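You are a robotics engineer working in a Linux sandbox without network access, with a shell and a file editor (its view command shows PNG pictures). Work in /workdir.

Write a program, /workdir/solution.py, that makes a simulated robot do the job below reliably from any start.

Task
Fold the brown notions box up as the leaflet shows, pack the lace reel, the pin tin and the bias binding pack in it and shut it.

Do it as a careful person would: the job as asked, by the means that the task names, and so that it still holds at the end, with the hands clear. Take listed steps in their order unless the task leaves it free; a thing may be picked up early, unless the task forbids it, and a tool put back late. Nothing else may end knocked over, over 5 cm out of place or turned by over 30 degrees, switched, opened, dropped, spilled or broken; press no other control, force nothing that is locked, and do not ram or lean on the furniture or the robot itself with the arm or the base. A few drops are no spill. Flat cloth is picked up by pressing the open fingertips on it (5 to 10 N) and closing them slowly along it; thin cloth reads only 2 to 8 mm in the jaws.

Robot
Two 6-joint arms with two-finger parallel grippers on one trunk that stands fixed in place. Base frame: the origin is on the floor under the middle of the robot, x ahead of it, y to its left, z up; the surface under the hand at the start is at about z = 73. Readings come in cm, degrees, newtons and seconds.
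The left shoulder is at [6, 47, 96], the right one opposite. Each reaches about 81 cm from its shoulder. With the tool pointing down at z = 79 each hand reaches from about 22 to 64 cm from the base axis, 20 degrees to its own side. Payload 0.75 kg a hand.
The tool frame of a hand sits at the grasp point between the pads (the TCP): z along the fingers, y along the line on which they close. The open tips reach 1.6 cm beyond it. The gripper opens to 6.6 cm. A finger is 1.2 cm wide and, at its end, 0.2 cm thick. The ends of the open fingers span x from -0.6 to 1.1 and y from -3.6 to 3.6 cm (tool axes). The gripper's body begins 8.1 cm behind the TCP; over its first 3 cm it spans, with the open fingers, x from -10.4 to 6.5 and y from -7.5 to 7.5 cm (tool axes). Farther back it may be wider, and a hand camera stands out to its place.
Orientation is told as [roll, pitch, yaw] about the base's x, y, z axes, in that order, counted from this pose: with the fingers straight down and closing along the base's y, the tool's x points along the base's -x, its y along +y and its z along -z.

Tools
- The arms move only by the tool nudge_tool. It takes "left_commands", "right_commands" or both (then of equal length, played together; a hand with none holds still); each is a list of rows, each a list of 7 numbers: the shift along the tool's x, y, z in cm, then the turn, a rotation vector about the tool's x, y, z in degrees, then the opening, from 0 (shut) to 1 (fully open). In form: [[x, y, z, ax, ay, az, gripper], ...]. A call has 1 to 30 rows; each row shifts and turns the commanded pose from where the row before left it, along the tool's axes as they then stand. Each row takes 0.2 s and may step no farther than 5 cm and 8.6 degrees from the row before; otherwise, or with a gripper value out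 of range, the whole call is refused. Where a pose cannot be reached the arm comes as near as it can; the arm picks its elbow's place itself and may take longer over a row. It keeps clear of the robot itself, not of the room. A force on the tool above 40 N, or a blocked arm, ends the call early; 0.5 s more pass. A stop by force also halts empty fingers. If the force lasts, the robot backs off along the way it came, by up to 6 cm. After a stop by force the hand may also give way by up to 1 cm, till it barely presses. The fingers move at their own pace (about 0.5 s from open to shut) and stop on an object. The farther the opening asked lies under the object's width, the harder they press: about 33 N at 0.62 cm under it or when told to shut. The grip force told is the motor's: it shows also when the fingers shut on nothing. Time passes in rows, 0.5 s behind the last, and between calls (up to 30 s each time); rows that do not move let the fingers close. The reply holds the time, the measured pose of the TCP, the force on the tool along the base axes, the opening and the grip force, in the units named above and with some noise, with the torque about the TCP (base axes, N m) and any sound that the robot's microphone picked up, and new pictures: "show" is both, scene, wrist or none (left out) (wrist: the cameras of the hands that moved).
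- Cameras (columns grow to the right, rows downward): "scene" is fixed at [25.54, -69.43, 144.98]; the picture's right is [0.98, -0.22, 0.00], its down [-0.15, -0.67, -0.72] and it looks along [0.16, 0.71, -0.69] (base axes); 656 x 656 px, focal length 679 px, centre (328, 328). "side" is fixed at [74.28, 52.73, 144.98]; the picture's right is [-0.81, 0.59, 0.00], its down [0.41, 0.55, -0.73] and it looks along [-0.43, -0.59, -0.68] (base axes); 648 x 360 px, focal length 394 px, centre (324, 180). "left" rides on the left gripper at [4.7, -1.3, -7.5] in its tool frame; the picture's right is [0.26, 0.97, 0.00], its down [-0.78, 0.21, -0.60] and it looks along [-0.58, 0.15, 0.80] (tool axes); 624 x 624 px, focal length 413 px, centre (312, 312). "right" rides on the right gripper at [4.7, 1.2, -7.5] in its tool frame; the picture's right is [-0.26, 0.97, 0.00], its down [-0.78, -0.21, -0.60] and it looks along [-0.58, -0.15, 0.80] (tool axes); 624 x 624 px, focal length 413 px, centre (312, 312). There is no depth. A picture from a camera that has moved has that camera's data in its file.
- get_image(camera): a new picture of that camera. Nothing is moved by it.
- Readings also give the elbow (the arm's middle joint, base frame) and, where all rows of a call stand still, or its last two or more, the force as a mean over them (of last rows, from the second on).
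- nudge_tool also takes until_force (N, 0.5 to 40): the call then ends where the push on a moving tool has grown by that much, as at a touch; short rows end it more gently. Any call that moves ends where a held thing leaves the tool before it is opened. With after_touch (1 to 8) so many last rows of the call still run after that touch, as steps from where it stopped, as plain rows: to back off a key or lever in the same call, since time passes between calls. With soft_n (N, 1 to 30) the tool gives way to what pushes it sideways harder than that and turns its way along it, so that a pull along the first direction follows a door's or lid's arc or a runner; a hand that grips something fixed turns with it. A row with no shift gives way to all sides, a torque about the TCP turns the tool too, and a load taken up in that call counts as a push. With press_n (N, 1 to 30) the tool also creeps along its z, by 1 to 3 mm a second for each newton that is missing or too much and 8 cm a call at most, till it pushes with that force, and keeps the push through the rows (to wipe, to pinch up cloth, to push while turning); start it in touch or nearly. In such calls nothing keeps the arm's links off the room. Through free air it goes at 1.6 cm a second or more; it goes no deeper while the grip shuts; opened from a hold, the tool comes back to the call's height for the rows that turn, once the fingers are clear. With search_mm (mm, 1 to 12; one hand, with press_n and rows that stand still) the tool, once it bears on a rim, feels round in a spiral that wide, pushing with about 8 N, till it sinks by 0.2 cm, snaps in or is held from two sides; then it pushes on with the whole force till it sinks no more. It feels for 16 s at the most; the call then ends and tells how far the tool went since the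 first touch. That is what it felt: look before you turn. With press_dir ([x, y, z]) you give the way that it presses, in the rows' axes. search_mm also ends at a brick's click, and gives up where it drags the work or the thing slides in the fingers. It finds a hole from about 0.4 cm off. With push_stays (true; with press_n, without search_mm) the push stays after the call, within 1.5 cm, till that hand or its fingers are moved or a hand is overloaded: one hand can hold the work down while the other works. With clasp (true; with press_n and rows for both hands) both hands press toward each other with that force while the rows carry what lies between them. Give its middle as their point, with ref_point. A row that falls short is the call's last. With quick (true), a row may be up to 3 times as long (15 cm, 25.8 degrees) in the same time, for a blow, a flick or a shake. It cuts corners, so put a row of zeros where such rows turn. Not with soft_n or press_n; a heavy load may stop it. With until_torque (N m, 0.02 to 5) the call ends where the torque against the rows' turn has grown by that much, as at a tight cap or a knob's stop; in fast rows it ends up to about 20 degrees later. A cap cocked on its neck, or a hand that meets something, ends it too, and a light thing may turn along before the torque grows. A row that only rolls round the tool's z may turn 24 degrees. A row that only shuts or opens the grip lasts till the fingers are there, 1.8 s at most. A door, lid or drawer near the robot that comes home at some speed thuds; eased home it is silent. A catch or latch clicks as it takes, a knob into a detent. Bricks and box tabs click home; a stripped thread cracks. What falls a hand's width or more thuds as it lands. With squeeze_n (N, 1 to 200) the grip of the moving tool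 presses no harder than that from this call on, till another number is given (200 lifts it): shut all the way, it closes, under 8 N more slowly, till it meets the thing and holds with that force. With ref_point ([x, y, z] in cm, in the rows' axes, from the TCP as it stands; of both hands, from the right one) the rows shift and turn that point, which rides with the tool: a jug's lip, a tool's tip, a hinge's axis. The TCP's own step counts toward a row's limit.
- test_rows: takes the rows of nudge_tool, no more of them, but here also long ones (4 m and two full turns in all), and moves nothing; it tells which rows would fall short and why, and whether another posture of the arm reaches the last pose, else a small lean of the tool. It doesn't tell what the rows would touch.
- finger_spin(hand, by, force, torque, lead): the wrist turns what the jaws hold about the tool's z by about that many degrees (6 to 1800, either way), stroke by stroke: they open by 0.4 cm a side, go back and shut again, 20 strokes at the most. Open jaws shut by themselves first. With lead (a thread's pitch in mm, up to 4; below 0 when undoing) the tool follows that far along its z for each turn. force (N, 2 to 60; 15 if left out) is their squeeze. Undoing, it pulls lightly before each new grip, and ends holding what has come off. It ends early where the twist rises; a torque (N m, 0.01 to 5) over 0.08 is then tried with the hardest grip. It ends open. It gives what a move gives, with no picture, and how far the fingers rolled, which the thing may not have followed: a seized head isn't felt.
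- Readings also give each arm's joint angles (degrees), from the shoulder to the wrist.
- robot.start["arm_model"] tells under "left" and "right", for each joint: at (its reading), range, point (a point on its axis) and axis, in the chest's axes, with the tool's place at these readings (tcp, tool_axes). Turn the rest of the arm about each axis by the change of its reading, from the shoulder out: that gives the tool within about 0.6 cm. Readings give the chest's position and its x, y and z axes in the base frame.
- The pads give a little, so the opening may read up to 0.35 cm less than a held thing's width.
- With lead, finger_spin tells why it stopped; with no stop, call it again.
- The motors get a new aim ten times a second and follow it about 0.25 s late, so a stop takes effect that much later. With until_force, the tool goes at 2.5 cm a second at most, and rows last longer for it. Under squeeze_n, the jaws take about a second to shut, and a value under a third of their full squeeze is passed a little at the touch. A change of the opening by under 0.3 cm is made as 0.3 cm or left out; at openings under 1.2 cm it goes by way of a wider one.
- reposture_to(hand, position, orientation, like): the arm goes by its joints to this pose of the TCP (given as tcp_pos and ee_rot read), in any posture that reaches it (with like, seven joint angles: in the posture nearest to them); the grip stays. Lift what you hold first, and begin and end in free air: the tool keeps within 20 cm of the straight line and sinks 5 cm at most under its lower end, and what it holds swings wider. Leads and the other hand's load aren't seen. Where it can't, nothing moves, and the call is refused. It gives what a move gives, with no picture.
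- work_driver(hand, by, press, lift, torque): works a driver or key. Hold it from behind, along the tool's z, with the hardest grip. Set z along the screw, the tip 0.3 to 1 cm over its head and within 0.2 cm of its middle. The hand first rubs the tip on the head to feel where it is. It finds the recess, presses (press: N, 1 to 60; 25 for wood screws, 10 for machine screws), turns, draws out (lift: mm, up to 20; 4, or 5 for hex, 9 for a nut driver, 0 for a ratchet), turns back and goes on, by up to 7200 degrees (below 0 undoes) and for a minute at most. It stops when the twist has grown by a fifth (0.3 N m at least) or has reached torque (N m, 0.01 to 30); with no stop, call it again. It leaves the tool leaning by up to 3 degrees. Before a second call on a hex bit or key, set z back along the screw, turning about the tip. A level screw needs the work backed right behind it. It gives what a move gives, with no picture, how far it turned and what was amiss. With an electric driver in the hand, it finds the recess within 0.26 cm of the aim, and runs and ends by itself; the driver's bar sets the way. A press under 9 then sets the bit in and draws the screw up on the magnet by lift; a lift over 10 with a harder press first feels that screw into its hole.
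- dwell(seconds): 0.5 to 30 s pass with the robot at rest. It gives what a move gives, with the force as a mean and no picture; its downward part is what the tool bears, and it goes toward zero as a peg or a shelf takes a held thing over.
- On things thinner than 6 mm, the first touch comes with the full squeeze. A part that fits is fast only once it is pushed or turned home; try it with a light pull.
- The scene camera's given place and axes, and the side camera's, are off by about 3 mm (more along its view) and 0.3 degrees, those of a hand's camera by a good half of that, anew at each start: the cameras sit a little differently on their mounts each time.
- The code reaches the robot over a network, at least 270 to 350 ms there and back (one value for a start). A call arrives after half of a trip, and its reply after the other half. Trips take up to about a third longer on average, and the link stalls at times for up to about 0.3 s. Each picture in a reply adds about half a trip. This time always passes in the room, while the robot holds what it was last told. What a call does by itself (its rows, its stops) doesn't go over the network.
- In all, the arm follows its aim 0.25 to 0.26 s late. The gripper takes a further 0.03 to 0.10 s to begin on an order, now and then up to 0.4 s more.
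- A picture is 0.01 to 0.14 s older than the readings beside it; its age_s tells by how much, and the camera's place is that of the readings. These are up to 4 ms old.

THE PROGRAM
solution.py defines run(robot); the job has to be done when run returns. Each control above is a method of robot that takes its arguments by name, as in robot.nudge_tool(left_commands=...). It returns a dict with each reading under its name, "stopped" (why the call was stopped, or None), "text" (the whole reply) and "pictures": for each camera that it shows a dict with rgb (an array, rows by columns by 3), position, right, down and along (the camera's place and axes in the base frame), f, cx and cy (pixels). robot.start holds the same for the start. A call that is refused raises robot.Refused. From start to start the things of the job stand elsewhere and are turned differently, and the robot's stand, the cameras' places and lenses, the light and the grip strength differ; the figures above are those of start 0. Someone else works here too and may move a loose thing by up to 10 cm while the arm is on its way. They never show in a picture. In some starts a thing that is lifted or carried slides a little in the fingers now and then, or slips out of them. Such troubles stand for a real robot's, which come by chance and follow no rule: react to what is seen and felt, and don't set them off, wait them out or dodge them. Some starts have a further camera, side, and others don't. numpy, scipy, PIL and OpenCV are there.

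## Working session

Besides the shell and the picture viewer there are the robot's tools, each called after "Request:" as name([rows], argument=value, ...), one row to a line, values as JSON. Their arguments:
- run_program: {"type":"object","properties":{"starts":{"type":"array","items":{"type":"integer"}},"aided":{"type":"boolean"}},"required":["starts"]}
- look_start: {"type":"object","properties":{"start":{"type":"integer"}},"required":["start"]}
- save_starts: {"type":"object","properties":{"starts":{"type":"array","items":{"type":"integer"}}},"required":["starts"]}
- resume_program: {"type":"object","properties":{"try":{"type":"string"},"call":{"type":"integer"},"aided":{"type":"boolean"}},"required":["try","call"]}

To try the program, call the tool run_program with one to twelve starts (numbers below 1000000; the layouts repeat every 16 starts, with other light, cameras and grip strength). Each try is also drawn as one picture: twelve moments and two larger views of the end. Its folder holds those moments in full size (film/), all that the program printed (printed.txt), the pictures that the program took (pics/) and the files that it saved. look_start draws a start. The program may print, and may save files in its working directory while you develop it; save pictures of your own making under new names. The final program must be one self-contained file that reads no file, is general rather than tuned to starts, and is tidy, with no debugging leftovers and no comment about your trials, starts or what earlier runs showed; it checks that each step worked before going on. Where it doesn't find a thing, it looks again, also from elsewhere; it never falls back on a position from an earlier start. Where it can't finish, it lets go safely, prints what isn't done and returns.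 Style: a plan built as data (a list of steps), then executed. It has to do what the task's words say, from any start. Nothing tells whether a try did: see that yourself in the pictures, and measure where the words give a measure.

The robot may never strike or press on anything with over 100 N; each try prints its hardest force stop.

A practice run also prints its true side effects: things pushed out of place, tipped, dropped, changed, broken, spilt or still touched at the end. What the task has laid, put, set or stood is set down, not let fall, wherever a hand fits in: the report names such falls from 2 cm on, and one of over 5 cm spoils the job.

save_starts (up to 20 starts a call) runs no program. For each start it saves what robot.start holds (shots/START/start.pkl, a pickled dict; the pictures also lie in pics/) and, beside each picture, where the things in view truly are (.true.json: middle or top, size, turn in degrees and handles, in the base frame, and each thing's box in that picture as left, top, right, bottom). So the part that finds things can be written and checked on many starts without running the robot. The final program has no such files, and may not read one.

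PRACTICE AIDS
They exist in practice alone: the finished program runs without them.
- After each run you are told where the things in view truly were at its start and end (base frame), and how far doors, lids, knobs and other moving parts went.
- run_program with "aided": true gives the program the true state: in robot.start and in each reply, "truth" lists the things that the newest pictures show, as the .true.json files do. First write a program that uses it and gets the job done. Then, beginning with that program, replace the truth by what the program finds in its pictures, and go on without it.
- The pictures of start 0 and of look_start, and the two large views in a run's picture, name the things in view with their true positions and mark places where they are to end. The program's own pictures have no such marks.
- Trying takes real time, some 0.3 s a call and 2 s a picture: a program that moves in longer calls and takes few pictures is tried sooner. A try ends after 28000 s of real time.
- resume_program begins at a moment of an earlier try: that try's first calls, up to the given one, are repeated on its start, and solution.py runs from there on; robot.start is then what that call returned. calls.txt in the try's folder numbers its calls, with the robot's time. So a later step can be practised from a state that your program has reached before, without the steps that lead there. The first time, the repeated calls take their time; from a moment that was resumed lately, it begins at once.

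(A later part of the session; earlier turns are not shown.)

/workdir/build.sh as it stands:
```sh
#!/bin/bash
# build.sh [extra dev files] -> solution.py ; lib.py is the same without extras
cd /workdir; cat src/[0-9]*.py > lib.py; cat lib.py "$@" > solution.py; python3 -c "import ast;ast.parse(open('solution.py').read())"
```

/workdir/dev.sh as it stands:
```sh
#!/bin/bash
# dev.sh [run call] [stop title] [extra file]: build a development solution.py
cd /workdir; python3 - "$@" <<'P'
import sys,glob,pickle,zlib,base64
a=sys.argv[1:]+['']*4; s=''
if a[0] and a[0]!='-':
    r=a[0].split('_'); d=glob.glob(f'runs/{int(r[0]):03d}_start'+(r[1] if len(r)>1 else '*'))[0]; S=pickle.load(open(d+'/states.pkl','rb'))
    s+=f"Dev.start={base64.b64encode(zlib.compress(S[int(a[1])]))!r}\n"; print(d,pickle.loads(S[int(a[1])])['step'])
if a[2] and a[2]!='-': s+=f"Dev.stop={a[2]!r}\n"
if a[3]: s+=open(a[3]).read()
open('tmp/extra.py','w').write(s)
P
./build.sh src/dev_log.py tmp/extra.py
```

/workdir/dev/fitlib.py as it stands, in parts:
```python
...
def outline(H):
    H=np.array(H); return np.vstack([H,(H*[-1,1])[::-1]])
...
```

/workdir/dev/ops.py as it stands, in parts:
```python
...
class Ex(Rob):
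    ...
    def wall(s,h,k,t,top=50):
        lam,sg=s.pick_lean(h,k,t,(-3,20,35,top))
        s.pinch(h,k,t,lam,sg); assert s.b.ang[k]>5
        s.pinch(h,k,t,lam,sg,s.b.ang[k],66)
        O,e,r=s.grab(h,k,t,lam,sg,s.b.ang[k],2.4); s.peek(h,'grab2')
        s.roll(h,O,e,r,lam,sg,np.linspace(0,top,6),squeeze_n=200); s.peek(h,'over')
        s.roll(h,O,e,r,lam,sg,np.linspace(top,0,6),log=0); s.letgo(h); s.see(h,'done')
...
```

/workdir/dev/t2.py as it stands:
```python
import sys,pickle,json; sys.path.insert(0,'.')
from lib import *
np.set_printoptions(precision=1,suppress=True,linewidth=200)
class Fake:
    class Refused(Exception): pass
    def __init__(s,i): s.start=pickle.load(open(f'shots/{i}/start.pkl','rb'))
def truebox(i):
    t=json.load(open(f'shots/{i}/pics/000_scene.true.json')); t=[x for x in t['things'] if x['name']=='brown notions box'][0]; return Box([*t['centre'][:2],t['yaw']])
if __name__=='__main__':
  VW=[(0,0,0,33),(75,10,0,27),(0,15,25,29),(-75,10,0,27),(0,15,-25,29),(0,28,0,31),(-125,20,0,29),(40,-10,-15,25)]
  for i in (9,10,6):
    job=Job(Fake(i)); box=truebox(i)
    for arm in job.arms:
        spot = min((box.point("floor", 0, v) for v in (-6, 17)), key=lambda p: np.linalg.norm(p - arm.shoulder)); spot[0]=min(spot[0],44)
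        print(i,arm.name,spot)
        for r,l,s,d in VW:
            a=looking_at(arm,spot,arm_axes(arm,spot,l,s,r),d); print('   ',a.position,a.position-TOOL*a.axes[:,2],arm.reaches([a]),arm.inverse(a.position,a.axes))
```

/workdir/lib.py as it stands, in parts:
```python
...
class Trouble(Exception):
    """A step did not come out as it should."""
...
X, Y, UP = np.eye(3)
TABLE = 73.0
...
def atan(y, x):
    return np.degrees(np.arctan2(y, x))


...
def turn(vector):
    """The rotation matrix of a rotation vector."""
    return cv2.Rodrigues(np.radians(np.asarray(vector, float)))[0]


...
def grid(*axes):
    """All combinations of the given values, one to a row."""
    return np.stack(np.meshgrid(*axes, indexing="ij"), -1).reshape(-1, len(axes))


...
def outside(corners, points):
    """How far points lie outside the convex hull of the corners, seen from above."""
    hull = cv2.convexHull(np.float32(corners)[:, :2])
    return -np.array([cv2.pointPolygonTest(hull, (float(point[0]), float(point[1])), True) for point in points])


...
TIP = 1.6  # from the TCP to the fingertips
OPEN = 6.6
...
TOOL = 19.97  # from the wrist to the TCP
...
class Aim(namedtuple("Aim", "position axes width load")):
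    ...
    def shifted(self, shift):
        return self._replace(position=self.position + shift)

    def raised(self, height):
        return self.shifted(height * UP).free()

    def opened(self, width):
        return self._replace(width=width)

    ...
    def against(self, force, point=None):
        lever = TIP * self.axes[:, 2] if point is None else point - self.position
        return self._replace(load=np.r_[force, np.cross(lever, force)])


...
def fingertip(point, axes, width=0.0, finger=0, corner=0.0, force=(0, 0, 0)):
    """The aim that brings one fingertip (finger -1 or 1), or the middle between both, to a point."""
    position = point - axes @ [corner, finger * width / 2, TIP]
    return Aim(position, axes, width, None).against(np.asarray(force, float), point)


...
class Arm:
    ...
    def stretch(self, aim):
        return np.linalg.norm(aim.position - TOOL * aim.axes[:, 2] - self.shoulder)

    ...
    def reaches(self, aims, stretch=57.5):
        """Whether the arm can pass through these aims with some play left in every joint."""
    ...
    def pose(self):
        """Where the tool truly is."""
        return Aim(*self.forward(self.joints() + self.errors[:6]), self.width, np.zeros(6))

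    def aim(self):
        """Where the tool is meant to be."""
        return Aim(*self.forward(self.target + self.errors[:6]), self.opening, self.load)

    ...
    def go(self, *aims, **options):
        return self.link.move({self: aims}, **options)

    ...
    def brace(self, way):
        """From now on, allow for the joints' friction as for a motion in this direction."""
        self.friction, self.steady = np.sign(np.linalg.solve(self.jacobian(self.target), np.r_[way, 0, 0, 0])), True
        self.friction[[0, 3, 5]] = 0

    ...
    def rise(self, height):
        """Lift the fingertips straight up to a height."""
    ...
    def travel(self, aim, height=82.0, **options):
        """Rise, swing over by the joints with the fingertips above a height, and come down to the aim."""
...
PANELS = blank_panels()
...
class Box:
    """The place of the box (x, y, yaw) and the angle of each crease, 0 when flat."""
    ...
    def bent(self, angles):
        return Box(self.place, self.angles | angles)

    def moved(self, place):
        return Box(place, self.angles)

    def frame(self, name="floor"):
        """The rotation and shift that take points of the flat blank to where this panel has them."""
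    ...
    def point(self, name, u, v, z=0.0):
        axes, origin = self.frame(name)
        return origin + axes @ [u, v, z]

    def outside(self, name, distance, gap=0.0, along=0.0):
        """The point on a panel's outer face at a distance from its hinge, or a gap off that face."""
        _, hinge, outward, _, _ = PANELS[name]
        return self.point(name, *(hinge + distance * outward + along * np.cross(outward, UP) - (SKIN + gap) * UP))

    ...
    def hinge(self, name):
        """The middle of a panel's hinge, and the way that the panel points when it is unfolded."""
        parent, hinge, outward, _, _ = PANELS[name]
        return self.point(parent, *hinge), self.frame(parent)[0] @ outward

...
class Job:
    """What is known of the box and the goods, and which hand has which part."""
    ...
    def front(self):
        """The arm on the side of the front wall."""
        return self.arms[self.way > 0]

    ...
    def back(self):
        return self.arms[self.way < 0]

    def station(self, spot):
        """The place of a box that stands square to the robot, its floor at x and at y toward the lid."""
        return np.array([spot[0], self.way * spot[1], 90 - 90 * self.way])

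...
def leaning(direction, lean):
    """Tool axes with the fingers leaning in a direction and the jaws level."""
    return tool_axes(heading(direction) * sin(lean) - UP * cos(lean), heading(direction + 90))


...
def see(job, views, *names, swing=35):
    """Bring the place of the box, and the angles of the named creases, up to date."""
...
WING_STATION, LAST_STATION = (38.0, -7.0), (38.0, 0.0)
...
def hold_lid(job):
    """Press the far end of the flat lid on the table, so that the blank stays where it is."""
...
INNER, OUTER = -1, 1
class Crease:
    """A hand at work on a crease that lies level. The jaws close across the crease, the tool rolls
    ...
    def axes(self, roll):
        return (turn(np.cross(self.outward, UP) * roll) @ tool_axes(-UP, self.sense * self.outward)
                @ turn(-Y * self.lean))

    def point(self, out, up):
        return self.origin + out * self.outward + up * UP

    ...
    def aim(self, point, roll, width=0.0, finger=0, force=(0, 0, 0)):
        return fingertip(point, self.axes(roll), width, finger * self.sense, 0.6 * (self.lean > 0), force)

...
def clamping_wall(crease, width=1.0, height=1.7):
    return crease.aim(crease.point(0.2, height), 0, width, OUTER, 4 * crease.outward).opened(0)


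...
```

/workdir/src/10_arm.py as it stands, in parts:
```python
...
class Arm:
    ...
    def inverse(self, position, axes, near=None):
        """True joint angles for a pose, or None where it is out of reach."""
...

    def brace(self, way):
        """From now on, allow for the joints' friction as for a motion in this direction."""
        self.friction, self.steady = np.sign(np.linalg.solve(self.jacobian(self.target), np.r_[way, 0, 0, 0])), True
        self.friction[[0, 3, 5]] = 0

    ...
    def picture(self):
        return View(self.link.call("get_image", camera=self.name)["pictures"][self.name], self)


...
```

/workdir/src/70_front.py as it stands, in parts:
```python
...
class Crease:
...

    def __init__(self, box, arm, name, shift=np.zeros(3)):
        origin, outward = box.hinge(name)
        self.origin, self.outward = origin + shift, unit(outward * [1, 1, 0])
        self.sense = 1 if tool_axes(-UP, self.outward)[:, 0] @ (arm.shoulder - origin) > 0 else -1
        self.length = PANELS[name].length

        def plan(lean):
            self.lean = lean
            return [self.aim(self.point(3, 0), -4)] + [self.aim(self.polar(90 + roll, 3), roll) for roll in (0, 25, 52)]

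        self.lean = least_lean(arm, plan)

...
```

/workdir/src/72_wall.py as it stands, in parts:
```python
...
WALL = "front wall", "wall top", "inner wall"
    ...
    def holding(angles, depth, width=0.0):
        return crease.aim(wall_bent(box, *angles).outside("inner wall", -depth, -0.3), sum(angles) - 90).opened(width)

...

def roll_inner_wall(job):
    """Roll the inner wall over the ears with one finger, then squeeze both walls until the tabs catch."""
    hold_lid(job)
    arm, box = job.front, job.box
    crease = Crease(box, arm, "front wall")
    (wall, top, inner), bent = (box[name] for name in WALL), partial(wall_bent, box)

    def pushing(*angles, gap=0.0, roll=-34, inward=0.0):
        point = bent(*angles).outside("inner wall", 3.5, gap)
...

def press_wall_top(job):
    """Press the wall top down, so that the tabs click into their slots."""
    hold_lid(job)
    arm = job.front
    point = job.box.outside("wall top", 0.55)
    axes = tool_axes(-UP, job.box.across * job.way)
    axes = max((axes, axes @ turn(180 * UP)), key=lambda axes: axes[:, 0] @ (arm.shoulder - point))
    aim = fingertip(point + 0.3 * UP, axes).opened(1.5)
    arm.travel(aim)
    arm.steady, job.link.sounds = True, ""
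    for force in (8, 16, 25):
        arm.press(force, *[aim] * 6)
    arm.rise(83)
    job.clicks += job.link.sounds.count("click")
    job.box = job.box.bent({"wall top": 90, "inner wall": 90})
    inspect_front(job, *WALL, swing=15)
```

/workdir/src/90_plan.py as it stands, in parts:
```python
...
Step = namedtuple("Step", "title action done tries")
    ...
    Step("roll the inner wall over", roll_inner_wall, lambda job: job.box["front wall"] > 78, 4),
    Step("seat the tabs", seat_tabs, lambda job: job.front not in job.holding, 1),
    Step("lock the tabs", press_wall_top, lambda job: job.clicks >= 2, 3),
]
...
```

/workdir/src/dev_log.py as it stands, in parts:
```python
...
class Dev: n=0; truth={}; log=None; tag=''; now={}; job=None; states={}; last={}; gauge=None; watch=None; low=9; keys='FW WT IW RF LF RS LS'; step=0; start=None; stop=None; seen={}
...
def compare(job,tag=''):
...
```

```bash
cd /workdir
cat > dev/hand.py <<'P'
import sys; sys.path.insert(0,'.'); sys.path.insert(0,'dev')
from lib import *
from t2 import Fake
np.set_printoptions(precision=1,suppress=True,linewidth=220)
def blk(x0,x1,y0,y1,d0,d1,s=.7):
    L=lambda a,b:np.linspace(a,b,max(2,int(abs(b-a)/s)+1))
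    return grid(L(x0,x1),L(y0,y1),TIP-L(d0,d1))
def hand(w,side):
    P={}
    P['finger']=np.vstack([blk(-.6-.33*min(d,6.7),.6+.33*min(d,6.7),f*w/2,f*(w/2+.2+.43*min(d,6)),d,d) for d in np.arange(0,9.4,.5) for f in(-1,1)])
    P['plate']=blk(-3,3,-7.7,7.7,9.3,11.8)
    P['cube']=blk(3,6.6,-1.3*side-1.3,-1.3*side+1.3,9,11.3)
    P['d405']=np.vstack([blk(-11.7,-6,-2.3,2.3,11.3,15.8),blk(-6,-3,-2,2,12,16)])
    P['wrist']=blk(-3.2,3.2,-3.2,3.2,11.8,24,1)
    return P
def cloud(aim,side): return {k:aim.position+v@aim.axes.T for k,v in hand(aim.width,side).items()}
def gap(a,sa,b,sb):
    A,B=cloud(a,sa),cloud(b,sb); T={k:cKDTree(v) for k,v in B.items()}
    return min((round(T[m].query(A[k])[0].min(),1),k,m) for k in A for m in B)
def panels(box,s=.4):
    o={}
    for n,p in PANELS.items():
        lo,hi=p.outline.min(0),p.outline.max(0); g=grid(np.linspace(lo[0],hi[0],int((hi[0]-lo[0])/s)+2),np.linspace(lo[1],hi[1],int((hi[1]-lo[1])/s)+2))
        g=g[outside(p.outline,g)<=.01]; R,t=box.frame(n); o[n]=t+np.c_[g,np.zeros(len(g))]@R.T
    return o
def boxgap(a,side,box,skip=()):
    A=cloud(a,side); B={k:cKDTree(v) for k,v in panels(box).items()}
    r=sorted((round(B[m].query(A[k])[0].min()-.15,1),k,m) for k in A for m in B if (k,m) not in skip)
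    r+=[(round(v[:,2].min()-TABLE,1),k,'table') for k,v in A.items() if k!='finger']
    return sorted(r)[:3]
def mkjob(place,angles):
    j=Job(Fake(0)); j.box=Box(place,angles); return j
FRONT={'left side':88,'right side':88,'left front ear':90,'right front ear':90,'left back ear':82,'right back ear':82,'front wall':90,'wall top':71,'inner wall':109}
P
cat > tmp/a.py <<'P'
from dev.hand import *
for y in(-7,-4):
  job=mkjob((38,y,0),FRONT); L,R=job.arms
  for uc,up,lean,dr in itertools.product((3.5,5.5),(-6.5,),(30,40),(-70,-55,-45)):
    c=clamping_wall(Crease(job.box,R,'front wall',uc*X)).opened(.9)
    p=fingertip(job.box.point('floor',up,-6.3,5.2),leaning(dr,lean),corner=.6)
    print(y,uc,up,lean,dr,gap(c,-1,p,1),'stretch %.1f'%L.stretch(p),L.reaches([p]),'wrist',p.position-TOOL*p.axes[:,2])
P
python3 -m tmp.a 2>&1 | tail -30
```

```text
Traceback (most recent call last):
  File "/workdir/tmp/a.py", line 5, in <module>
    c=clamping_wall(Crease(job.box,R,'front wall',uc*X)).opened(.9)
                    ~~~~~~^^^^^^^^^^^^^^^^^^^^^^^^^^^^^
  File "/workdir/lib.py", line 1362, in __init__
    self.lean = least_lean(arm, plan)
                ~~~~~~~~~~^^^^^^^^^^^
  File "/workdir/lib.py", line 1071, in least_lean
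    raise Trouble(f"the work is out of the {arm.name} hand's reach")
lib.Trouble: the work is out of the right hand's reach
-7 3.5 -6.5 30 -70 (np.float64(0.1), 'cube', 'finger') stretch 55.2 True wrist [28.  -3.7 97.3]
-7 3.5 -6.5 30 -55 (np.float64(0.0), 'wrist', 'plate') stretch 55.5 True wrist [25.6 -4.9 97.3]
-7 3.5 -6.5 30 -45 (np.float64(0.1), 'cube', 'finger') stretch 56.1 True wrist [24.2 -6.  97.3]
-7 3.5 -6.5 40 -70 (np.float64(0.1), 'cube', 'finger') stretch 52.1 True wrist [26.9 -0.7 95.3]
-7 3.5 -6.5 40 -55 (np.float64(0.1), 'wrist', 'd405') stretch 52.4 True wrist [23.8 -2.3 95.3]
-7 3.5 -6.5 40 -45 (np.float64(0.1), 'cube', 'finger') stretch 53.3 True wrist [22.  -3.8 95.3]
-7 5.5 -6.5 30 -70 (np.float64(0.1), 'wrist', 'd405') stretch 55.2 True wrist [28.  -3.7 97.3]
-7 5.5 -6.5 30 -55 (np.float64(0.1), 'wrist', 'finger') stretch 55.5 True wrist [25.6 -4.9 97.3]
-7 5.5 -6.5 30 -45 (np.float64(0.0), 'cube', 'finger') stretch 56.1 True wrist [24.2 -6.  97.3]
-7 5.5 -6.5 40 -70 (np.float64(0.1), 'cube', 'finger') stretch 52.1 True wrist [26.9 -0.7 95.3]
-7 5.5 -6.5 40 -55 (np.float64(0.1), 'wrist', 'd405') stretch 52.4 True wrist [23.8 -2.3 95.3]
-7 5.5 -6.5 40 -45 (np.float64(0.1), 'wrist', 'd405') stretch 53.3 True wrist [22.  -3.8 95.3]
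-4 3.5 -6.5 30 -70 (np.float64(0.1), 'cube', 'finger') stretch 52.5 True wrist [28.  -0.7 97.3]
-4 3.5 -6.5 30 -55 (np.float64(0.1), 'cube', 'finger') stretch 52.7 True wrist [25.6 -1.9 97.3]
-4 3.5 -6.5 30 -45 (np.float64(0.1), 'cube', 'finger') stretch 53.3 True wrist [24.2 -3.  97.3]
-4 3.5 -6.5 40 -70 (np.float64(0.1), 'cube', 'finger') stretch 49.4 True wrist [26.9  2.3 95.3]
-4 3.5 -6.5 40 -55 (np.float64(0.0), 'wrist', 'plate') stretch 49.6 True wrist [23.8  0.7 95.3]
-4 3.5 -6.5 40 -45 (np.float64(0.0), 'wrist', 'finger') stretch 50.4 True wrist [22.  -0.8 95.3]
```

```bash
cd /workdir && python3 - <<'P'
s=open('src/70_front.py').read()
s=s.replace("def __init__(self, box, arm, name, shift=np.zeros(3)):","def __init__(self, box, arm, name, shift=np.zeros(3), rolls=(0, 25, 52)):")
s=s.replace("for roll in (0, 25, 52)]","for roll in rolls]")
open('src/70_front.py','w').write(s)
P
./build.sh; sed -i "s/uc\*X))/uc*X,(-42,0)))/; s/gap(c,-1,p,1),/gap(c,-1,p,1),'%.0f'%R.stretch(c),/" tmp/a.py; sed -i 's/return min((round(T\[m\].query(A\[k\])\[0\].min(),1)/return min((round(float(T[m].query(A[k])[0].min()),1)/; s/round(B\[m\].query(A\[k\])\[0\].min()-.15,1)/round(float(B[m].query(A[k])[0].min())-.15,1)/; s/round(v\[:,2\].min()-TABLE,1)/round(float(v[:,2].min())-TABLE,1)/' dev/hand.py; python3 -m tmp.a 2>&1 | tail -30
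```

```text
-7 3.5 -6.5 30 -70 (0.9, 'cube', 'finger') 49 stretch 55.2 True wrist [28.  -3.7 97.3]
-7 3.5 -6.5 30 -55 (1.3, 'cube', 'finger') 49 stretch 55.5 True wrist [25.6 -4.9 97.3]
-7 3.5 -6.5 30 -45 (1.6, 'cube', 'finger') 49 stretch 56.1 True wrist [24.2 -6.  97.3]
-7 3.5 -6.5 40 -70 (1.3, 'cube', 'finger') 49 stretch 52.1 True wrist [26.9 -0.7 95.3]
-7 3.5 -6.5 40 -55 (2.0, 'cube', 'finger') 49 stretch 52.4 True wrist [23.8 -2.3 95.3]
-7 3.5 -6.5 40 -45 (2.5, 'cube', 'finger') 49 stretch 53.3 True wrist [22.  -3.8 95.3]
-7 5.5 -6.5 30 -70 (2.4, 'cube', 'plate') 50 stretch 55.2 True wrist [28.  -3.7 97.3]
-7 5.5 -6.5 30 -55 (3.3, 'cube', 'finger') 50 stretch 55.5 True wrist [25.6 -4.9 97.3]
-7 5.5 -6.5 30 -45 (3.6, 'cube', 'finger') 50 stretch 56.1 True wrist [24.2 -6.  97.3]
-7 5.5 -6.5 40 -70 (3.1, 'plate', 'plate') 50 stretch 52.1 True wrist [26.9 -0.7 95.3]
-7 5.5 -6.5 40 -55 (4.0, 'cube', 'finger') 50 stretch 52.4 True wrist [23.8 -2.3 95.3]
-7 5.5 -6.5 40 -45 (4.5, 'cube', 'finger') 50 stretch 53.3 True wrist [22.  -3.8 95.3]
-4 3.5 -6.5 30 -70 (0.9, 'cube', 'finger') 51 stretch 52.5 True wrist [28.  -0.7 97.3]
-4 3.5 -6.5 30 -55 (1.3, 'cube', 'finger') 51 stretch 52.7 True wrist [25.6 -1.9 97.3]
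-4 3.5 -6.5 30 -45 (1.6, 'cube', 'finger') 51 stretch 53.3 True wrist [24.2 -3.  97.3]
-4 3.5 -6.5 40 -70 (1.3, 'cube', 'finger') 51 stretch 49.4 True wrist [26.9  2.3 95.3]
-4 3.5 -6.5 40 -55 (2.0, 'cube', 'finger') 51 stretch 49.6 True wrist [23.8  0.7 95.3]
-4 3.5 -6.5 40 -45 (2.5, 'cube', 'finger') 51 stretch 50.4 True wrist [22.  -0.8 95.3]
-4 5.5 -6.5 30 -70 (2.4, 'cube', 'plate') 52 stretch 52.5 True wrist [28.  -0.7 97.3]
-4 5.5 -6.5 30 -55 (3.3, 'cube', 'finger') 52 stretch 52.7 True wrist [25.6 -1.9 97.3]
-4 5.5 -6.5 30 -45 (3.6, 'cube', 'finger') 52 stretch 53.3 True wrist [24.2 -3.  97.3]
-4 5.5 -6.5 40 -70 (3.1, 'plate', 'plate') 52 stretch 49.4 True wrist [26.9  2.3 95.3]
-4 5.5 -6.5 40 -55 (4.0, 'cube', 'finger') 52 stretch 49.6 True wrist [23.8  0.7 95.3]
-4 5.5 -6.5 40 -45 (4.5, 'cube', 'finger') 52 stretch 50.4 True wrist [22.  -0.8 95.3]
```

```bash
cd /workdir && python3 - <<'P'
s=open('src/72_wall.py').read()
a=s.index("def roll_inner_wall")
s=s[:a]+'''def wall_end(job):
    """The front hand works near the far end of the front wall, which leaves room for the other hand."""
    return Crease(job.box, job.front, "front wall", 5.5 * job.way * job.box.across, (-42, 0))


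def clamping_wall(job, width=1.0):
    crease = wall_end(job)
    return crease.aim(crease.point(0.2, 1.7), 0, width, OUTER).opened(0)


def roll_inner_wall(job):
    """Roll the inner wall over the ears with one finger, then squeeze both walls together."""
    hold_lid(job)
    arm, box, crease = job.front, job.box, wall_end(job)
    (wall, top, inner), bent = (box[name] for name in WALL), partial(wall_bent, box)
    shift = crease.origin - box.hinge("front wall")[0]

    def pushing(*angles, gap=0.0, roll=-34, inward=0.0):
        point = bent(*angles).outside("inner wall", 3.5, gap) + shift
        return fingertip(point, crease.axes(roll), OPEN, INNER * crease.sense, 0, inward * crease.outward).opened(OPEN)

    def clamping(wall, top, inner, distance, gap, inward, down, squeeze):
        ahead = bent(wall, top, inner).outside("inner wall", distance) + shift
        behind = bent(wall, top, inner).outside("front wall", min(3.5, (ahead - crease.origin)[2]), gap) + shift
        chord = ahead - behind
        axes, width = crease.axes(-atan(chord[2], -chord @ crease.outward)), np.linalg.norm(chord)
        aim = fingertip(behind, axes, width, OUTER * crease.sense, 0, inward * crease.outward + down * UP)
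        return aim.opened(max(0, width - 0.12 - squeeze / 53))

    def through(*stages):
        """Each stage: three angles, the inner finger's place, the outer one's gap, push inward and down, squeeze."""
        arm.go(*(clamping(*stage) for pair in zip(stages, stages[1:]) for stage in np.linspace(*pair, 3, endpoint=False)),
               clamping(*stages[-1]), step=0.6, spin=4)

    arm.travel(pushing(wall, top, inner, gap=1.5).raised(3), 84)
    arm.go(pushing(wall, top, inner, gap=1.5), pushing(max(wall, 48), top + 2, inner + 4, roll=-42, inward=1), step=1)
    through((60, top + 4, inner + 10, 3.5, 1.6, 2, 0, 0), (62, top + 4, inner + 10, 3.5, 0, 2.5, 0, 0),
            (76, top + 2, inner + 8, 3.5, 0, 3.5, 1, 0), (88, top + 2, inner + 10, 3.5, 0, 3, 1, 0))
    # The inner wall traps the ears' corners; whenever the hand eases off they spring back toward the wall.
    inner, distance = 46, 3.6
    for _ in range(9):
        aim = clamping(90, 54, inner, distance, 0, 2, 3, 0)
        arm.go(aim, aim, step=0.6, spin=4)
        lag = (arm.pose().position - aim.position)[2]
        if lag < 0.25 and inner > 60:
            break
        distance = 4.2
        eased = clamping(90, 54, inner, distance, 0, 3, 0, 0).shifted((lag + 0.4) * UP)
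        arm.go(eased, eased, step=0.6)
        inner += 8 - 12 * max(0, lag)
    else:
        raise Trouble("the inner wall does not pass the ears")
    arm.brace(-UP)
    through((90, 60, 62, 4.1, 0, 2, 2, 0), (90, 66, 72, 3.9, 0, 3, 1, 0), (90, 68, 86, 3.7, 0, 3, 0, 2))
    arm.go(*(clamping_wall(job, width).against(3 * crease.outward).opened(width - 0.7) for width in (2.3, 1.9, 1.5, 1.2)),
           *[clamping_wall(job)] * 6, squeeze_n=200)
    arm.steady = False
    if arm.width > 1.2:
        raise Trouble("the inner wall does not close")
    job.box, job.holding[arm] = bent(90, 70, 110), "front wall"


def shove(job, spot):
    """Move the box by its front wall, and hold it down there."""
    arm = job.front
    if job.holding.pop(job.back, None):
        job.back.rise(83)
    job.box = job.box.moved(job.station(spot))
    aim = clamping_wall(job)
    arm.go(aim, aim, aim.against(5 * UP), step=1.5)
    job.box = job.box.moved(job.box.place + (arm.pose().position - aim.position) * [1, 1, 0])


def lock_tabs(job):
    """While the front hand squeezes the walls, press the wall top down until the tabs click into their slots."""
    shove(job, WING_STATION)
    arm, box = job.back, job.box
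    point, axes = box.point("floor", -6.5 * job.way, -6.3, 5.2), leaning(-58 * arm.side, 38)

    def pressing(height, force=0.0):
        return fingertip(point + height * UP, axes, corner=0.6, force=force * UP)

    arm.travel(pressing(0).shifted(-8 * axes[:, 2] - 4 * X), 83)
    arm.go(pressing(2), *[pressing(0.5)] * 3, step=1.5)
    arm.brace(-UP)
    clamp = job.front.aim()
    for F in(3,8,14,20,26): arm.go(*[pressing(-.1,F)]*4)
    for sq in(14,10,7,4): job.front.go(*[clamp]*4,squeeze_n=sq)
    for F in(20,14,20,26): arm.go(*[pressing(-.2,F)]*4)
    job.front.go(*[clamp.opened(2.5)]*3)
    arm.go(pressing(0),pressing(2))
    raise Stop
'''
open('src/72_wall.py','w').write(s)
s=open('src/90_plan.py').read()
s=s.replace('''    Step("seat the tabs", seat_tabs, lambda job: job.front not in job.holding, 1),\n''','').replace("press_wall_top","lock_tabs")
open('src/90_plan.py','w').write(s)
P
cat > tmp/x.py <<'P'
Dev.watch='lock'; Dev.low=7; Dev.keys='FW WT IW RF'
P
./dev.sh 98_5 309 - tmp/x.py
```

```text
runs/098_start5 roll the inner wall over
```

Request:
resume_program(try="098_start5", call=309, aided=true)

```text
start 5: the program crashed; ended at 720 s after 52 calls; force stops 0; side effects: notions box front is still touched; notions box inner is still touched; picture: runs/102_start5/film.png
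truly, at the start (base frame, cm): brown notions box middle [43.2, -3.2, 73.1], turned -21.0 degrees; lace reel middle [71.1, 22.8, 73.9], turned 151.0 degrees; brown notions box inside top [43.3, -3.0, 73.3], turned -21.0 degrees; pin tin middle [35.5, -29.9, 73.9], turned 60.0 degrees; bias binding pack middle [41.3, 30.1, 73.8], turned -95.0 degrees; brown notions box inner wall middle [37.9, -17.0, 73.1], turned to 0.0 degrees (shut 90.0, open 0.0); brown notions box left front ear middle [29.5, -8.1, 73.1], turned to -0.0 degrees (shut 90.0, open 0.0); brown notions box wall top middle [38.9, -14.5, 73.1], turned to -0.0 degrees (shut 90.0, open 0.0); brown notions box front wall middle [39.9, -11.9, 73.1], turned to -0.0 degrees (shut 90.0, open 0.0); brown notions box left side middle [32.9, 0.8, 73.1], turned to 0.0 degrees (shut 90.0, open 0.0); brown notions box left back ear middle [36.2, 9.4, 73.1], turned to 0.0 degrees (shut 90.0, open 0.0); brown notions box left lid wing middle [40.5, 17.6, 73.1], turned to 0.0 degrees (shut 90.0, open 0.0); brown notions box right front ear middle [50.1, -16.0, 73.1], turned to -0.0 degrees (shut 90.0, open 0.0); brown notions box right side middle [53.6, -7.2, 73.1], turned to 0.0 degrees (shut 90.0, open 0.0); brown notions box lid middle [49.7, 13.7, 73.1], turned to -0.0 degrees (shut 90.0, open 0.0); brown notions box back wall middle [46.6, 5.5, 73.1], turned to -0.0 degrees (shut 90.0, open 0.0)
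truly, at the end (base frame, cm): brown notions box middle [37.7, -7.4, 73.1], turned 1.0 degrees; lace reel middle [59.9, 29.1, 73.9], turned 153.0 degrees; brown notions box inside top [37.7, -7.2, 73.3], turned 1.0 degrees; pin tin middle [35.9, -36.1, 73.9], turned 80.0 degrees; bias binding pack middle [38.5, 35.0, 73.8], turned -18.0 degrees; brown notions box right front ear middle [43.6, -13.9, 75.7], turned to 89.4 degrees (shut 90.0, open 0.0); brown notions box left front ear middle [31.9, -14.0, 75.7], turned to 89.4 degrees (shut 90.0, open 0.0); brown notions box inner wall middle [37.8, -12.8, 76.2], turned to 95.8 degrees (shut 90.0, open 0.0); brown notions box front wall middle [37.8, -14.4, 75.6], turned to 88.3 degrees (shut 90.0, open 0.0); brown notions box wall top middle [37.8, -14.2, 78.1], turned to 58.1 degrees (shut 90.0, open 0.0); brown notions box left side middle [28.9, -7.5, 75.6], turned to 86.8 degrees (shut 90.0, open 0.0); brown notions box right side middle [46.5, -7.3, 75.6], turned to 86.9 degrees (shut 90.0, open 0.0); brown notions box left back ear middle [31.6, -0.6, 75.7], turned to 84.0 degrees (shut 90.0, open 0.0); brown notions box right back ear middle [43.8, -0.4, 75.7], turned to 81.0 degrees (shut 90.0, open 0.0); brown notions box back wall middle [37.6, 1.9, 73.2], turned to 0.0 degrees (shut 90.0, open 0.0); brown notions box left lid wing middle [27.6, 10.9, 73.2], turned to 0.2 degrees (shut 90.0, open 0.0)
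truly, parts that move: brown notions box inner wall turns from 90 (shut) to 0 (open) degrees: 0 at the start, 0 to 109.6 on the way, 95.8 at the end; brown notions box left front ear turns from 90 (shut) to 0 (open) degrees: -0 at the start, -0 to 108.5 on the way, 89.4 at the end; brown notions box wall top turns from 90 (shut) to 0 (open) degrees: -0 at the start, -0 to 71.7 on the way, 58.1 at the end; brown notions box front wall turns from 90 (shut) to 0 (open) degrees: -0 at the start, -0 to 93.5 on the way, 88.3 at the end; brown notions box left side turns from 90 (shut) to 0 (open) degrees: 0 at the start, 0 to 88.4 on the way, 86.8 at the end; brown notions box left back ear turns from 90 (shut) to 0 (open) degrees: 0 at the start, 0 to 84.1 on the way, 84 at the end; brown notions box left lid wing turns from 90 (shut) to 0 (open) degrees: 0 at the start, 0 to 0.2 on the way, 0.2 at the end; brown notions box right front ear turns from 90 (shut) to 0 (open) degrees: -0 at the start, -0 to 108.3 on the way, 89.4 at the end
W=108.6 RF=89.6 38.0 -7.0 73.1  r [ 5.6 -7.   2.1][ 5.6 -6.1  2.1] F=[-1. -0.  6.] g=15
  345 FW=89.9 WT=71.5 IW=108.6 RF=89.6 38.0 -7.0 73.1  r [ 5.6 -7.   2.1][ 5.6 -6.1  2.1] F=[-9. -7.  5.] g=11
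  347 FW=89.9 WT=71.5 IW=108.6 RF=89.6 38.0 -7.0 73.1  r [ 5.6 -7.   2.1][ 5.6 -6.1  2.1] F=[-0. -0.  7.] g=8
  349 FW=89.9 WT=71.0 IW=108.6 RF=89.6 38.0 -7.0 73.1  r [ 5.6 -7.   2.1][ 5.6 -6.1  2.1] F=[-1. -1.  6.] g=4
  351 FW=89.9 WT=71.0 IW=108.7 RF=89.6 38.0 -7.0 73.1  l [-5.3 -5.2  2.8] F=[ 4. -1. 16.] g=14
  353 FW=89.9 WT=71.0 IW=108.7 RF=89.6 38.0 -7.0 73.1  l [-5.3 -5.2  2.8] F=[3. 1. 9.] g=15
  355 FW=89.9 WT=71.0 IW=108.8 RF=89.6 38.0 -7.0 73.1  l [-5.3 -5.2  2.8] F=[ 7. -8. 15.] g=14
  357 FW=89.9 WT=71.0 IW=108.9 RF=89.6 38.0 -7.0 73.1  l [-5.3 -5.2  2.7] F=[ 2.  2. 21.] g=14
  359 FW=88.7 WT=61.4 IW=99.8 RF=89.5 38.0 -7.0 73.2  r [ 5.5 -7.7  2. ][ 5.5 -5.1  2. ] F=[-4. -2.  2.] g=1
  361 FW=88.3 WT=58.1 IW=95.8 RF=89.4 37.7 -7.4 73.1  l [-6.6 -6.   5.1] F=[ 0. -1. -7.] g=14
324:lock the tabs #361 t=719 [38.2 -6.7  0. ] [ 0.5  0.7 -1. ] LS=80/87! RS=79/87! LF=81/89! RF=79/89! WT=70/58! IW=110/96!
Traceback (most recent call last):
  File "solution.py", line 1869, in run
    try: execute(job,PLAN[first:])
         ~~~~~~~^^^^^^^^^^^^^^^^^^
  File "solution.py", line 1783, in execute
    if not carry_out(job, step):
           ~~~~~~~~~^^^^^^^^^^^
  File "solution.py", line 1855, in carry_out
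    return _carry(job,step._replace(action=act))
  File "solution.py", line 1774, in carry_out
    step.action(job)
    ~~~~~~~~~~~^^^^^
  File "solution.py", line 1853, in act
    try: step.action(job)
         ~~~~~~~~~~~^^^^^
  File "solution.py", line 1725, in lock_tabs
    raise Stop
<run_path>.Stop

During handling of the above exception, another exception occurred:

Traceback (most recent call last):
  File "solution.py", line 1870, in run
    except Stop: Dev.states[Dev.n]=pickle.dumps(dict(snapshot(job),step=[s.title for s in PLAN if s.title.startswith(Dev.stop)][0])); pickle.dump(Dev.states,open('states.pkl','wb')); print('stop at',Dev.n)
                                                                                                  ~~~~~~~~~~~~~~~~~~^^^^^^^^^^
TypeError: startswith first arg must be str or a tuple of str, not NoneType
```

```bash
cd /workdir && head -22 runs/102_start5/printed.txt | cut -c1-150; sed -i 's/step=\[s.title for s in PLAN if s.title.startswith(Dev.stop)\]\[0\]/step=[s.title for s in PLAN if s.title.startswith(Dev.stop or Dev.tag)][0]/' src/dev_log.py; ls runs/102_start5/pics | tail -22 | head -12
```

```text
309:roll the inner wall over #324 t=670 [ 37.8 -14.1  -2.3]  FW=90 WT=70 IW=110
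  328 FW=90.0 WT=70.6 IW=109.5 RF=89.6 38.0 -6.9 73.2  r [ 5.7 -6.7  2.1][ 5.7 -5.9  2.1] F=[-6. -6.  5.] g=27
  331 FW=90.0 WT=70.5 IW=109.6 RF=89.6 38.1 -6.9 73.2  l [-6.2 -6.4  5.8] F=[-5. 10.  4.] g=15
  333 FW=89.9 WT=70.8 IW=109.3 RF=89.6 38.1 -6.9 73.2  l [-6.2 -6.5  5.2] F=[0. 2. 7.] g=15
  335 FW=89.9 WT=71.3 IW=108.8 RF=89.6 38.1 -6.9 73.2  l [-6.2 -6.5  5.2] F=[ 0. -0. 14.] g=15
  337 FW=89.9 WT=71.7 IW=108.5 RF=89.6 38.1 -7.0 73.2  l [-6.1 -6.5  5.1] F=[-1.  4. 20.] g=15
  339 FW=89.9 WT=71.6 IW=108.6 RF=89.6 38.0 -7.0 73.1  l [-5.7 -5.5  3.1] F=[ 1.  3. 15.] g=14
  341 FW=89.9 WT=71.6 IW=108.6 RF=89.6 38.0 -7.0 73.1  l [-5.5 -5.4  3. ] F=[ 6. -7. 21.] g=15
  343 FW=89.9 WT=71.6 IW=108.6 RF=89.6 38.0 -7.0 73.1  r [ 5.6 -7.   2.1][ 5.6 -6.1  2.1] F=[-1. -0.  6.] g=15
  345 FW=89.9 WT=71.5 IW=108.6 RF=89.6 38.0 -7.0 73.1  r [ 5.6 -7.   2.1][ 5.6 -6.1  2.1] F=[-9. -7.  5.] g=11
  347 FW=89.9 WT=71.5 IW=108.6 RF=89.6 38.0 -7.0 73.1  r [ 5.6 -7.   2.1][ 5.6 -6.1  2.1] F=[-0. -0.  7.] g=8
  349 FW=89.9 WT=71.0 IW=108.6 RF=89.6 38.0 -7.0 73.1  r [ 5.6 -7.   2.1][ 5.6 -6.1  2.1] F=[-1. -1.  6.] g=4
  351 FW=89.9 WT=71.0 IW=108.7 RF=89.6 38.0 -7.0 73.1  l [-5.3 -5.2  2.8] F=[ 4. -1. 16.] g=14
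  353 FW=89.9 WT=71.0 IW=108.7 RF=89.6 38.0 -7.0 73.1  l [-5.3 -5.2  2.8] F=[3. 1. 9.] g=15
  355 FW=89.9 WT=71.0 IW=108.8 RF=89.6 38.0 -7.0 73.1  l [-5.3 -5.2  2.8] F=[ 7. -8. 15.] g=14
  357 FW=89.9 WT=71.0 IW=108.9 RF=89.6 38.0 -7.0 73.1  l [-5.3 -5.2  2.7] F=[ 2.  2. 21.] g=14
  359 FW=88.7 WT=61.4 IW=99.8 RF=89.5 38.0 -7.0 73.2  r [ 5.5 -7.7  2. ][ 5.5 -5.1  2. ] F=[-4. -2.  2.] g=1
  361 FW=88.3 WT=58.1 IW=95.8 RF=89.4 37.7 -7.4 73.1  l [-6.6 -6.   5.1] F=[ 0. -1. -7.] g=14
324:lock the tabs #361 t=719 [38.2 -6.7  0. ] [ 0.5  0.7 -1. ] LS=80/87! RS=79/87! LF=81/89! RF=79/89! WT=70/58! IW=110/96!
Traceback (most recent call last):
  File "solution.py", line 1869, in run
    try: execute(job,PLAN[first:])
395_scene.json
395_scene.png
397_scene.json
397_scene.png
399_scene.json
399_scene.png
401_scene.json
401_scene.png
403_scene.json
403_scene.png
405_scene.json
405_scene.png
```

```bash
cd /workdir && python3 - <<'P'
s=open('src/72_wall.py').read()
a=s.index("    shove(job, WING_STATION)\n")
s=s[:a]+'''    shove(job, WING_STATION)
    arm = job.back
    axes = leaning(-52 * arm.side, 38) @ turn(-90 * arm.side * UP)

    def pressing(height, force=0.0):
        point = job.box.point("floor", -6.5 * job.way, -6.4, 5.15 + height)
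        return fingertip(point, axes, 0.4, -np.sign(axes[2, 1]), force=force * UP).opened(0)

    arm.travel(pressing(4).shifted(4 * arm.side * Y).opened(OPEN), 83)
    print(see(job, [arm.picture()])); compare(job)
    arm.go(pressing(2), pressing(2))
    shift = arm.home_in(pressing(0.4))
    print('shift',shift)
    arm.brace(-UP)
    clamp = job.front.aim()
    job.front.go(*[clamp]*4,squeeze_n=11)
    for F in(3,8,14,20,26): arm.go(*[pressing(-.1,F).shifted(shift)]*4)
    for sq in(7,4): job.front.go(*[clamp]*4,squeeze_n=sq)
    for F in(20,14,8,14,20,26): arm.go(*[pressing(-.2,F).shifted(shift)]*4)
    job.front.go(*[clamp.opened(2.5)]*3)
    arm.go(pressing(0),pressing(2))
    raise Stop
'''
open('src/72_wall.py','w').write(s)
s=open('src/10_arm.py').read()
s=s.replace('''    def brace(self, way):''','''    def home_in(self, aim):
        """Go to an aim and make up for what the readings show to be missing sideways. Gives that correction."""
        shift = np.zeros(3)
        for _ in range(4):
            self.go(*[aim.shifted(shift)] * 2, step=1)
            miss = (aim.position - self.pose().position) * [1, 1, 0]
            if np.linalg.norm(miss) < 0.12:
                break
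            shift = shift + 0.8 * miss
        return shift

    def brace(self, way):''')
open('src/10_arm.py','w').write(s)
P
./dev.sh 102_5 324 - tmp/x.py; cat > tmp/a.py <<'P'
from dev.hand import *
job=mkjob((38,-7,0),FRONT); L,R=job.arms
c=clamping_wall(job).opened(.9)
for sg in(-1,1):
    axes=leaning(-52,38)@turn(sg*90*UP)
    p=fingertip(job.box.point('floor',-6.5,-6.4,5.15),axes,.4,-np.sign(axes[2,1])).opened(0)
    q=p.shifted(4*UP+4*Y).opened(OPEN)
    print(sg,axes[:,0],gap(c,-1,p,1),gap(c,-1,q,1),'stretch %.1f'%L.stretch(p),L.reaches([p]),L.inverse(p.position,p.axes),boxgap(p,1,job.box))
P
python3 -m tmp.a
```

```text
runs/102_start5 lock the tabs
-1 [-0.8 -0.6 -0. ] (4.2, 'cube', 'finger') (3.0, 'cube', 'finger') stretch 53.0 True [ -70.8   50.7   69.2   26.8   26.1 -129.4] [(0.1, 'finger', 'inner wall'), (0.1, 'finger', 'wall top'), (0.3, 'finger', 'front wall')]
1 [ 0.8  0.6 -0. ] (4.2, 'cube', 'finger') (3.0, 'cube', 'finger') stretch 53.0 True [-70.8  50.7  69.2  26.8  26.1  50.6] [(0.1, 'finger', 'inner wall'), (0.1, 'finger', 'wall top'), (0.3, 'finger', 'front wall')]
```

Request:
resume_program(try="102_start5", call=324, aided=true)

```text
start 5: the program ran to its end; ended at 731 s after 47 calls; force stops 0; side effects: none; picture: runs/103_start5/film.png
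truly, at the start (base frame, cm): brown notions box middle [43.2, -3.2, 73.1], turned -21.0 degrees; lace reel middle [71.1, 22.8, 73.9], turned 151.0 degrees; brown notions box inside top [43.3, -3.0, 73.3], turned -21.0 degrees; pin tin middle [35.5, -29.9, 73.9], turned 60.0 degrees; bias binding pack middle [41.3, 30.1, 73.8], turned -95.0 degrees; brown notions box inner wall middle [37.9, -17.0, 73.1], turned to 0.0 degrees (shut 90.0, open 0.0); brown notions box left front ear middle [29.5, -8.1, 73.1], turned to -0.0 degrees (shut 90.0, open 0.0); brown notions box wall top middle [38.9, -14.5, 73.1], turned to -0.0 degrees (shut 90.0, open 0.0); brown notions box front wall middle [39.9, -11.9, 73.1], turned to -0.0 degrees (shut 90.0, open 0.0); brown notions box left side middle [32.9, 0.8, 73.1], turned to 0.0 degrees (shut 90.0, open 0.0); brown notions box left back ear middle [36.2, 9.4, 73.1], turned to 0.0 degrees (shut 90.0, open 0.0); brown notions box left lid wing middle [40.5, 17.6, 73.1], turned to 0.0 degrees (shut 90.0, open 0.0); brown notions box right front ear middle [50.1, -16.0, 73.1], turned to -0.0 degrees (shut 90.0, open 0.0); brown notions box right side middle [53.6, -7.2, 73.1], turned to 0.0 degrees (shut 90.0, open 0.0); brown notions box lid middle [49.7, 13.7, 73.1], turned to -0.0 degrees (shut 90.0, open 0.0); brown notions box back wall middle [46.6, 5.5, 73.1], turned to -0.0 degrees (shut 90.0, open 0.0)
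truly, at the end (base frame, cm): brown notions box middle [38.1, -7.0, 73.2], turned 2.0 degrees; lace reel middle [59.9, 29.1, 73.9], turned 153.0 degrees; brown notions box inside top [38.0, -6.8, 73.3], turned 2.0 degrees; pin tin middle [35.9, -36.1, 73.9], turned 80.0 degrees; bias binding pack middle [38.5, 35.0, 73.8], turned -18.0 degrees; brown notions box right front ear middle [44.0, -13.4, 75.6], turned to 89.6 degrees (shut 90.0, open 0.0); brown notions box left front ear middle [32.5, -13.7, 75.6], turned to 89.6 degrees (shut 90.0, open 0.0); brown notions box front wall middle [38.3, -13.9, 75.6], turned to 89.4 degrees (shut 90.0, open 0.0); brown notions box inner wall middle [38.2, -13.2, 75.6], turned to 88.6 degrees (shut 90.0, open 0.0); brown notions box wall top middle [38.2, -13.6, 78.0], turned to 90.5 degrees (shut 90.0, open 0.0); brown notions box left side middle [29.4, -7.2, 75.6], turned to 89.2 degrees (shut 90.0, open 0.0); brown notions box right side middle [46.7, -6.7, 75.6], turned to 89.2 degrees (shut 90.0, open 0.0); brown notions box left back ear middle [31.9, -0.3, 75.6], turned to 84.1 degrees (shut 90.0, open 0.0); brown notions box right back ear middle [43.9, 0.2, 75.6], turned to 81.0 degrees (shut 90.0, open 0.0); brown notions box back wall middle [37.8, 2.3, 73.2], turned to -0.0 degrees (shut 90.0, open 0.0); brown notions box left lid wing middle [27.5, 11.1, 73.2], turned to 0.2 degrees (shut 90.0, open 0.0)
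truly, parts that move: brown notions box inner wall turns from 90 (shut) to 0 (open) degrees: 0 at the start, 0 to 109.8 on the way, 88.6 at the end; brown notions box left front ear turns from 90 (shut) to 0 (open) degrees: -0 at the start, -0 to 108.5 on the way, 89.6 at the end; brown notions box wall top turns from 90 (shut) to 0 (open) degrees: -0 at the start, -0 to 90.5 on the way, 90.5 at the end; brown notions box front wall turns from 90 (shut) to 0 (open) degrees: -0 at the start, -0 to 93.5 on the way, 89.4 at the end; brown notions box left side turns from 90 (shut) to 0 (open) degrees: 0 at the start, 0 to 89.2 on the way, 89.2 at the end; brown notions box left back ear turns from 90 (shut) to 0 (open) degrees: 0 at the start, 0 to 84.1 on the way, 84.1 at the end; brown notions box left lid wing turns from 90 (shut) to 0 (open) degrees: 0 at the start, 0 to 0.2 on the way, 0.2 at the end; brown notions box right front ear turns from 90 (shut) to 0 (open) degrees: -0 at the start, -0 to 108.3 on the way, 89.6 at the end
  328 FW=90.0 WT=70.6 IW=109.6 RF=89.6 38.0 -6.9 73.2  r [ 5.7 -6.7  2.1][ 5.7 -5.9  2.1] F=[-7. -6.  5.] g=26
True
 #330 t=682 [37.6 -7.  -0.6] [-0.5 -0.1 -1.6] LS=80/88! RS=80/88! LF=82/90! RF=79/90!
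  333 FW=90.0 WT=70.5 IW=109.6 RF=89.6 38.1 -7.0 73.2  l [-5.9 -7.6  6.7][-7.2 -5.9  5. ] F=[-3.  9.  4.] g=0
  335 FW=90.0 WT=70.3 IW=109.8 RF=89.6 38.1 -7.1 73.2  l [-6.3 -6.3  5.4] F=[  4. -14.  -6.] g=5
  337 FW=90.0 WT=70.3 IW=109.8 RF=89.6 38.1 -7.1 73.2  l [-6.3 -6.4  5.5] F=[-4. 13.  3.] g=6
  339 FW=90.0 WT=70.3 IW=109.8 RF=89.6 38.1 -7.1 73.2  l [-6.4 -6.5  5.5] F=[-4. 14.  3.] g=5
shift [-0.   -0.11  0.  ]
  341 FW=90.0 WT=70.2 IW=109.8 RF=89.6 38.1 -7.0 73.2  r [ 6.3 -6.7  2.1][ 6.3 -5.8  2.1] F=[-5. -4.  5.] g=12
  343 FW=89.9 WT=70.8 IW=109.3 RF=89.6 38.1 -7.0 73.2  l [-6.4 -6.7  5.3] F=[-1.  2. 10.] g=6
  345 FW=89.9 WT=71.1 IW=109.0 RF=89.6 38.1 -7.0 73.2  l [-6.4 -6.7  5.3] F=[-4.  8. 15.] g=5
  347 FW=89.9 WT=72.4 IW=107.8 RF=89.6 38.1 -7.1 73.2  l [-6.4 -6.7  5.3] F=[-2.  5. 22.] g=5
   #348 heard: click, click
  349 FW=89.6 WT=80.4 IW=100.0 RF=89.6 38.1 -7.1 73.2  l [-6.3 -6.7  5.1] F=[-5. 12. 28.] g=5
  351 FW=89.6 WT=83.2 IW=97.3 RF=89.6 38.1 -7.1 73.2  l [-6.3 -6.7  5.1] F=[-1.  5. 36.] g=6
  353 FW=89.5 WT=85.8 IW=94.7 RF=89.6 38.1 -7.1 73.2  r [ 6.4 -6.8  2. ][ 6.4 -5.9  2. ] F=[-5. -5.  2.] g=8
  355 FW=89.5 WT=88.4 IW=92.1 RF=89.6 38.1 -7.1 73.2  r [ 6.3 -6.8  2. ][ 6.3 -5.9  2. ] F=[-4. -4.  3.] g=3
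  357 FW=89.5 WT=89.0 IW=91.5 RF=89.6 38.1 -7.1 73.2  l [-6.3 -6.7  5.1] F=[-2.  5. 28.] g=5
  359 FW=89.5 WT=89.0 IW=91.5 RF=89.6 38.1 -7.1 73.2  l [-6.3 -6.7  5.1] F=[-2.  2. 22.] g=6
  361 FW=89.5 WT=89.0 IW=91.5 RF=89.6 38.1 -7.1 73.2  l [-6.3 -6.7  5.1] F=[ 2. -4. 13.] g=6
  363 FW=89.5 WT=89.0 IW=91.5 RF=89.6 38.1 -7.1 73.2  l [-6.3 -6.7  5.1] F=[-1.  3. 22.] g=5
  365 FW=89.5 WT=89.1 IW=91.5 RF=89.6 38.1 -7.1 73.2  l [-6.3 -6.7  5.1] F=[-3.  6. 28.] g=5
  367 FW=89.5 WT=89.7 IW=90.9 RF=89.6 38.1 -7.1 73.2  l [-6.3 -6.7  5.1] F=[ 0. -2. 35.] g=5
  369 FW=89.4 WT=90.5 IW=88.7 RF=89.6 38.1 -7.1 73.2  r [ 6.3 -7.6  1.9][ 6.3 -5.1  1.9] F=[0. 0. 2.] g=0
  371 FW=89.4 WT=90.5 IW=88.6 RF=89.6 38.1 -7.0 73.2  l [-6.6 -6.   5.2] F=[  4. -13.  -7.] g=6
324:lock the tabs #371 t=730 [37.6 -7.  -0.6] [-0.5  0.  -2.6] LS=80/89! RS=80/89! LF=82/90! RF=79/90! WT=70/90! IW=110/89!
stop at 371
```

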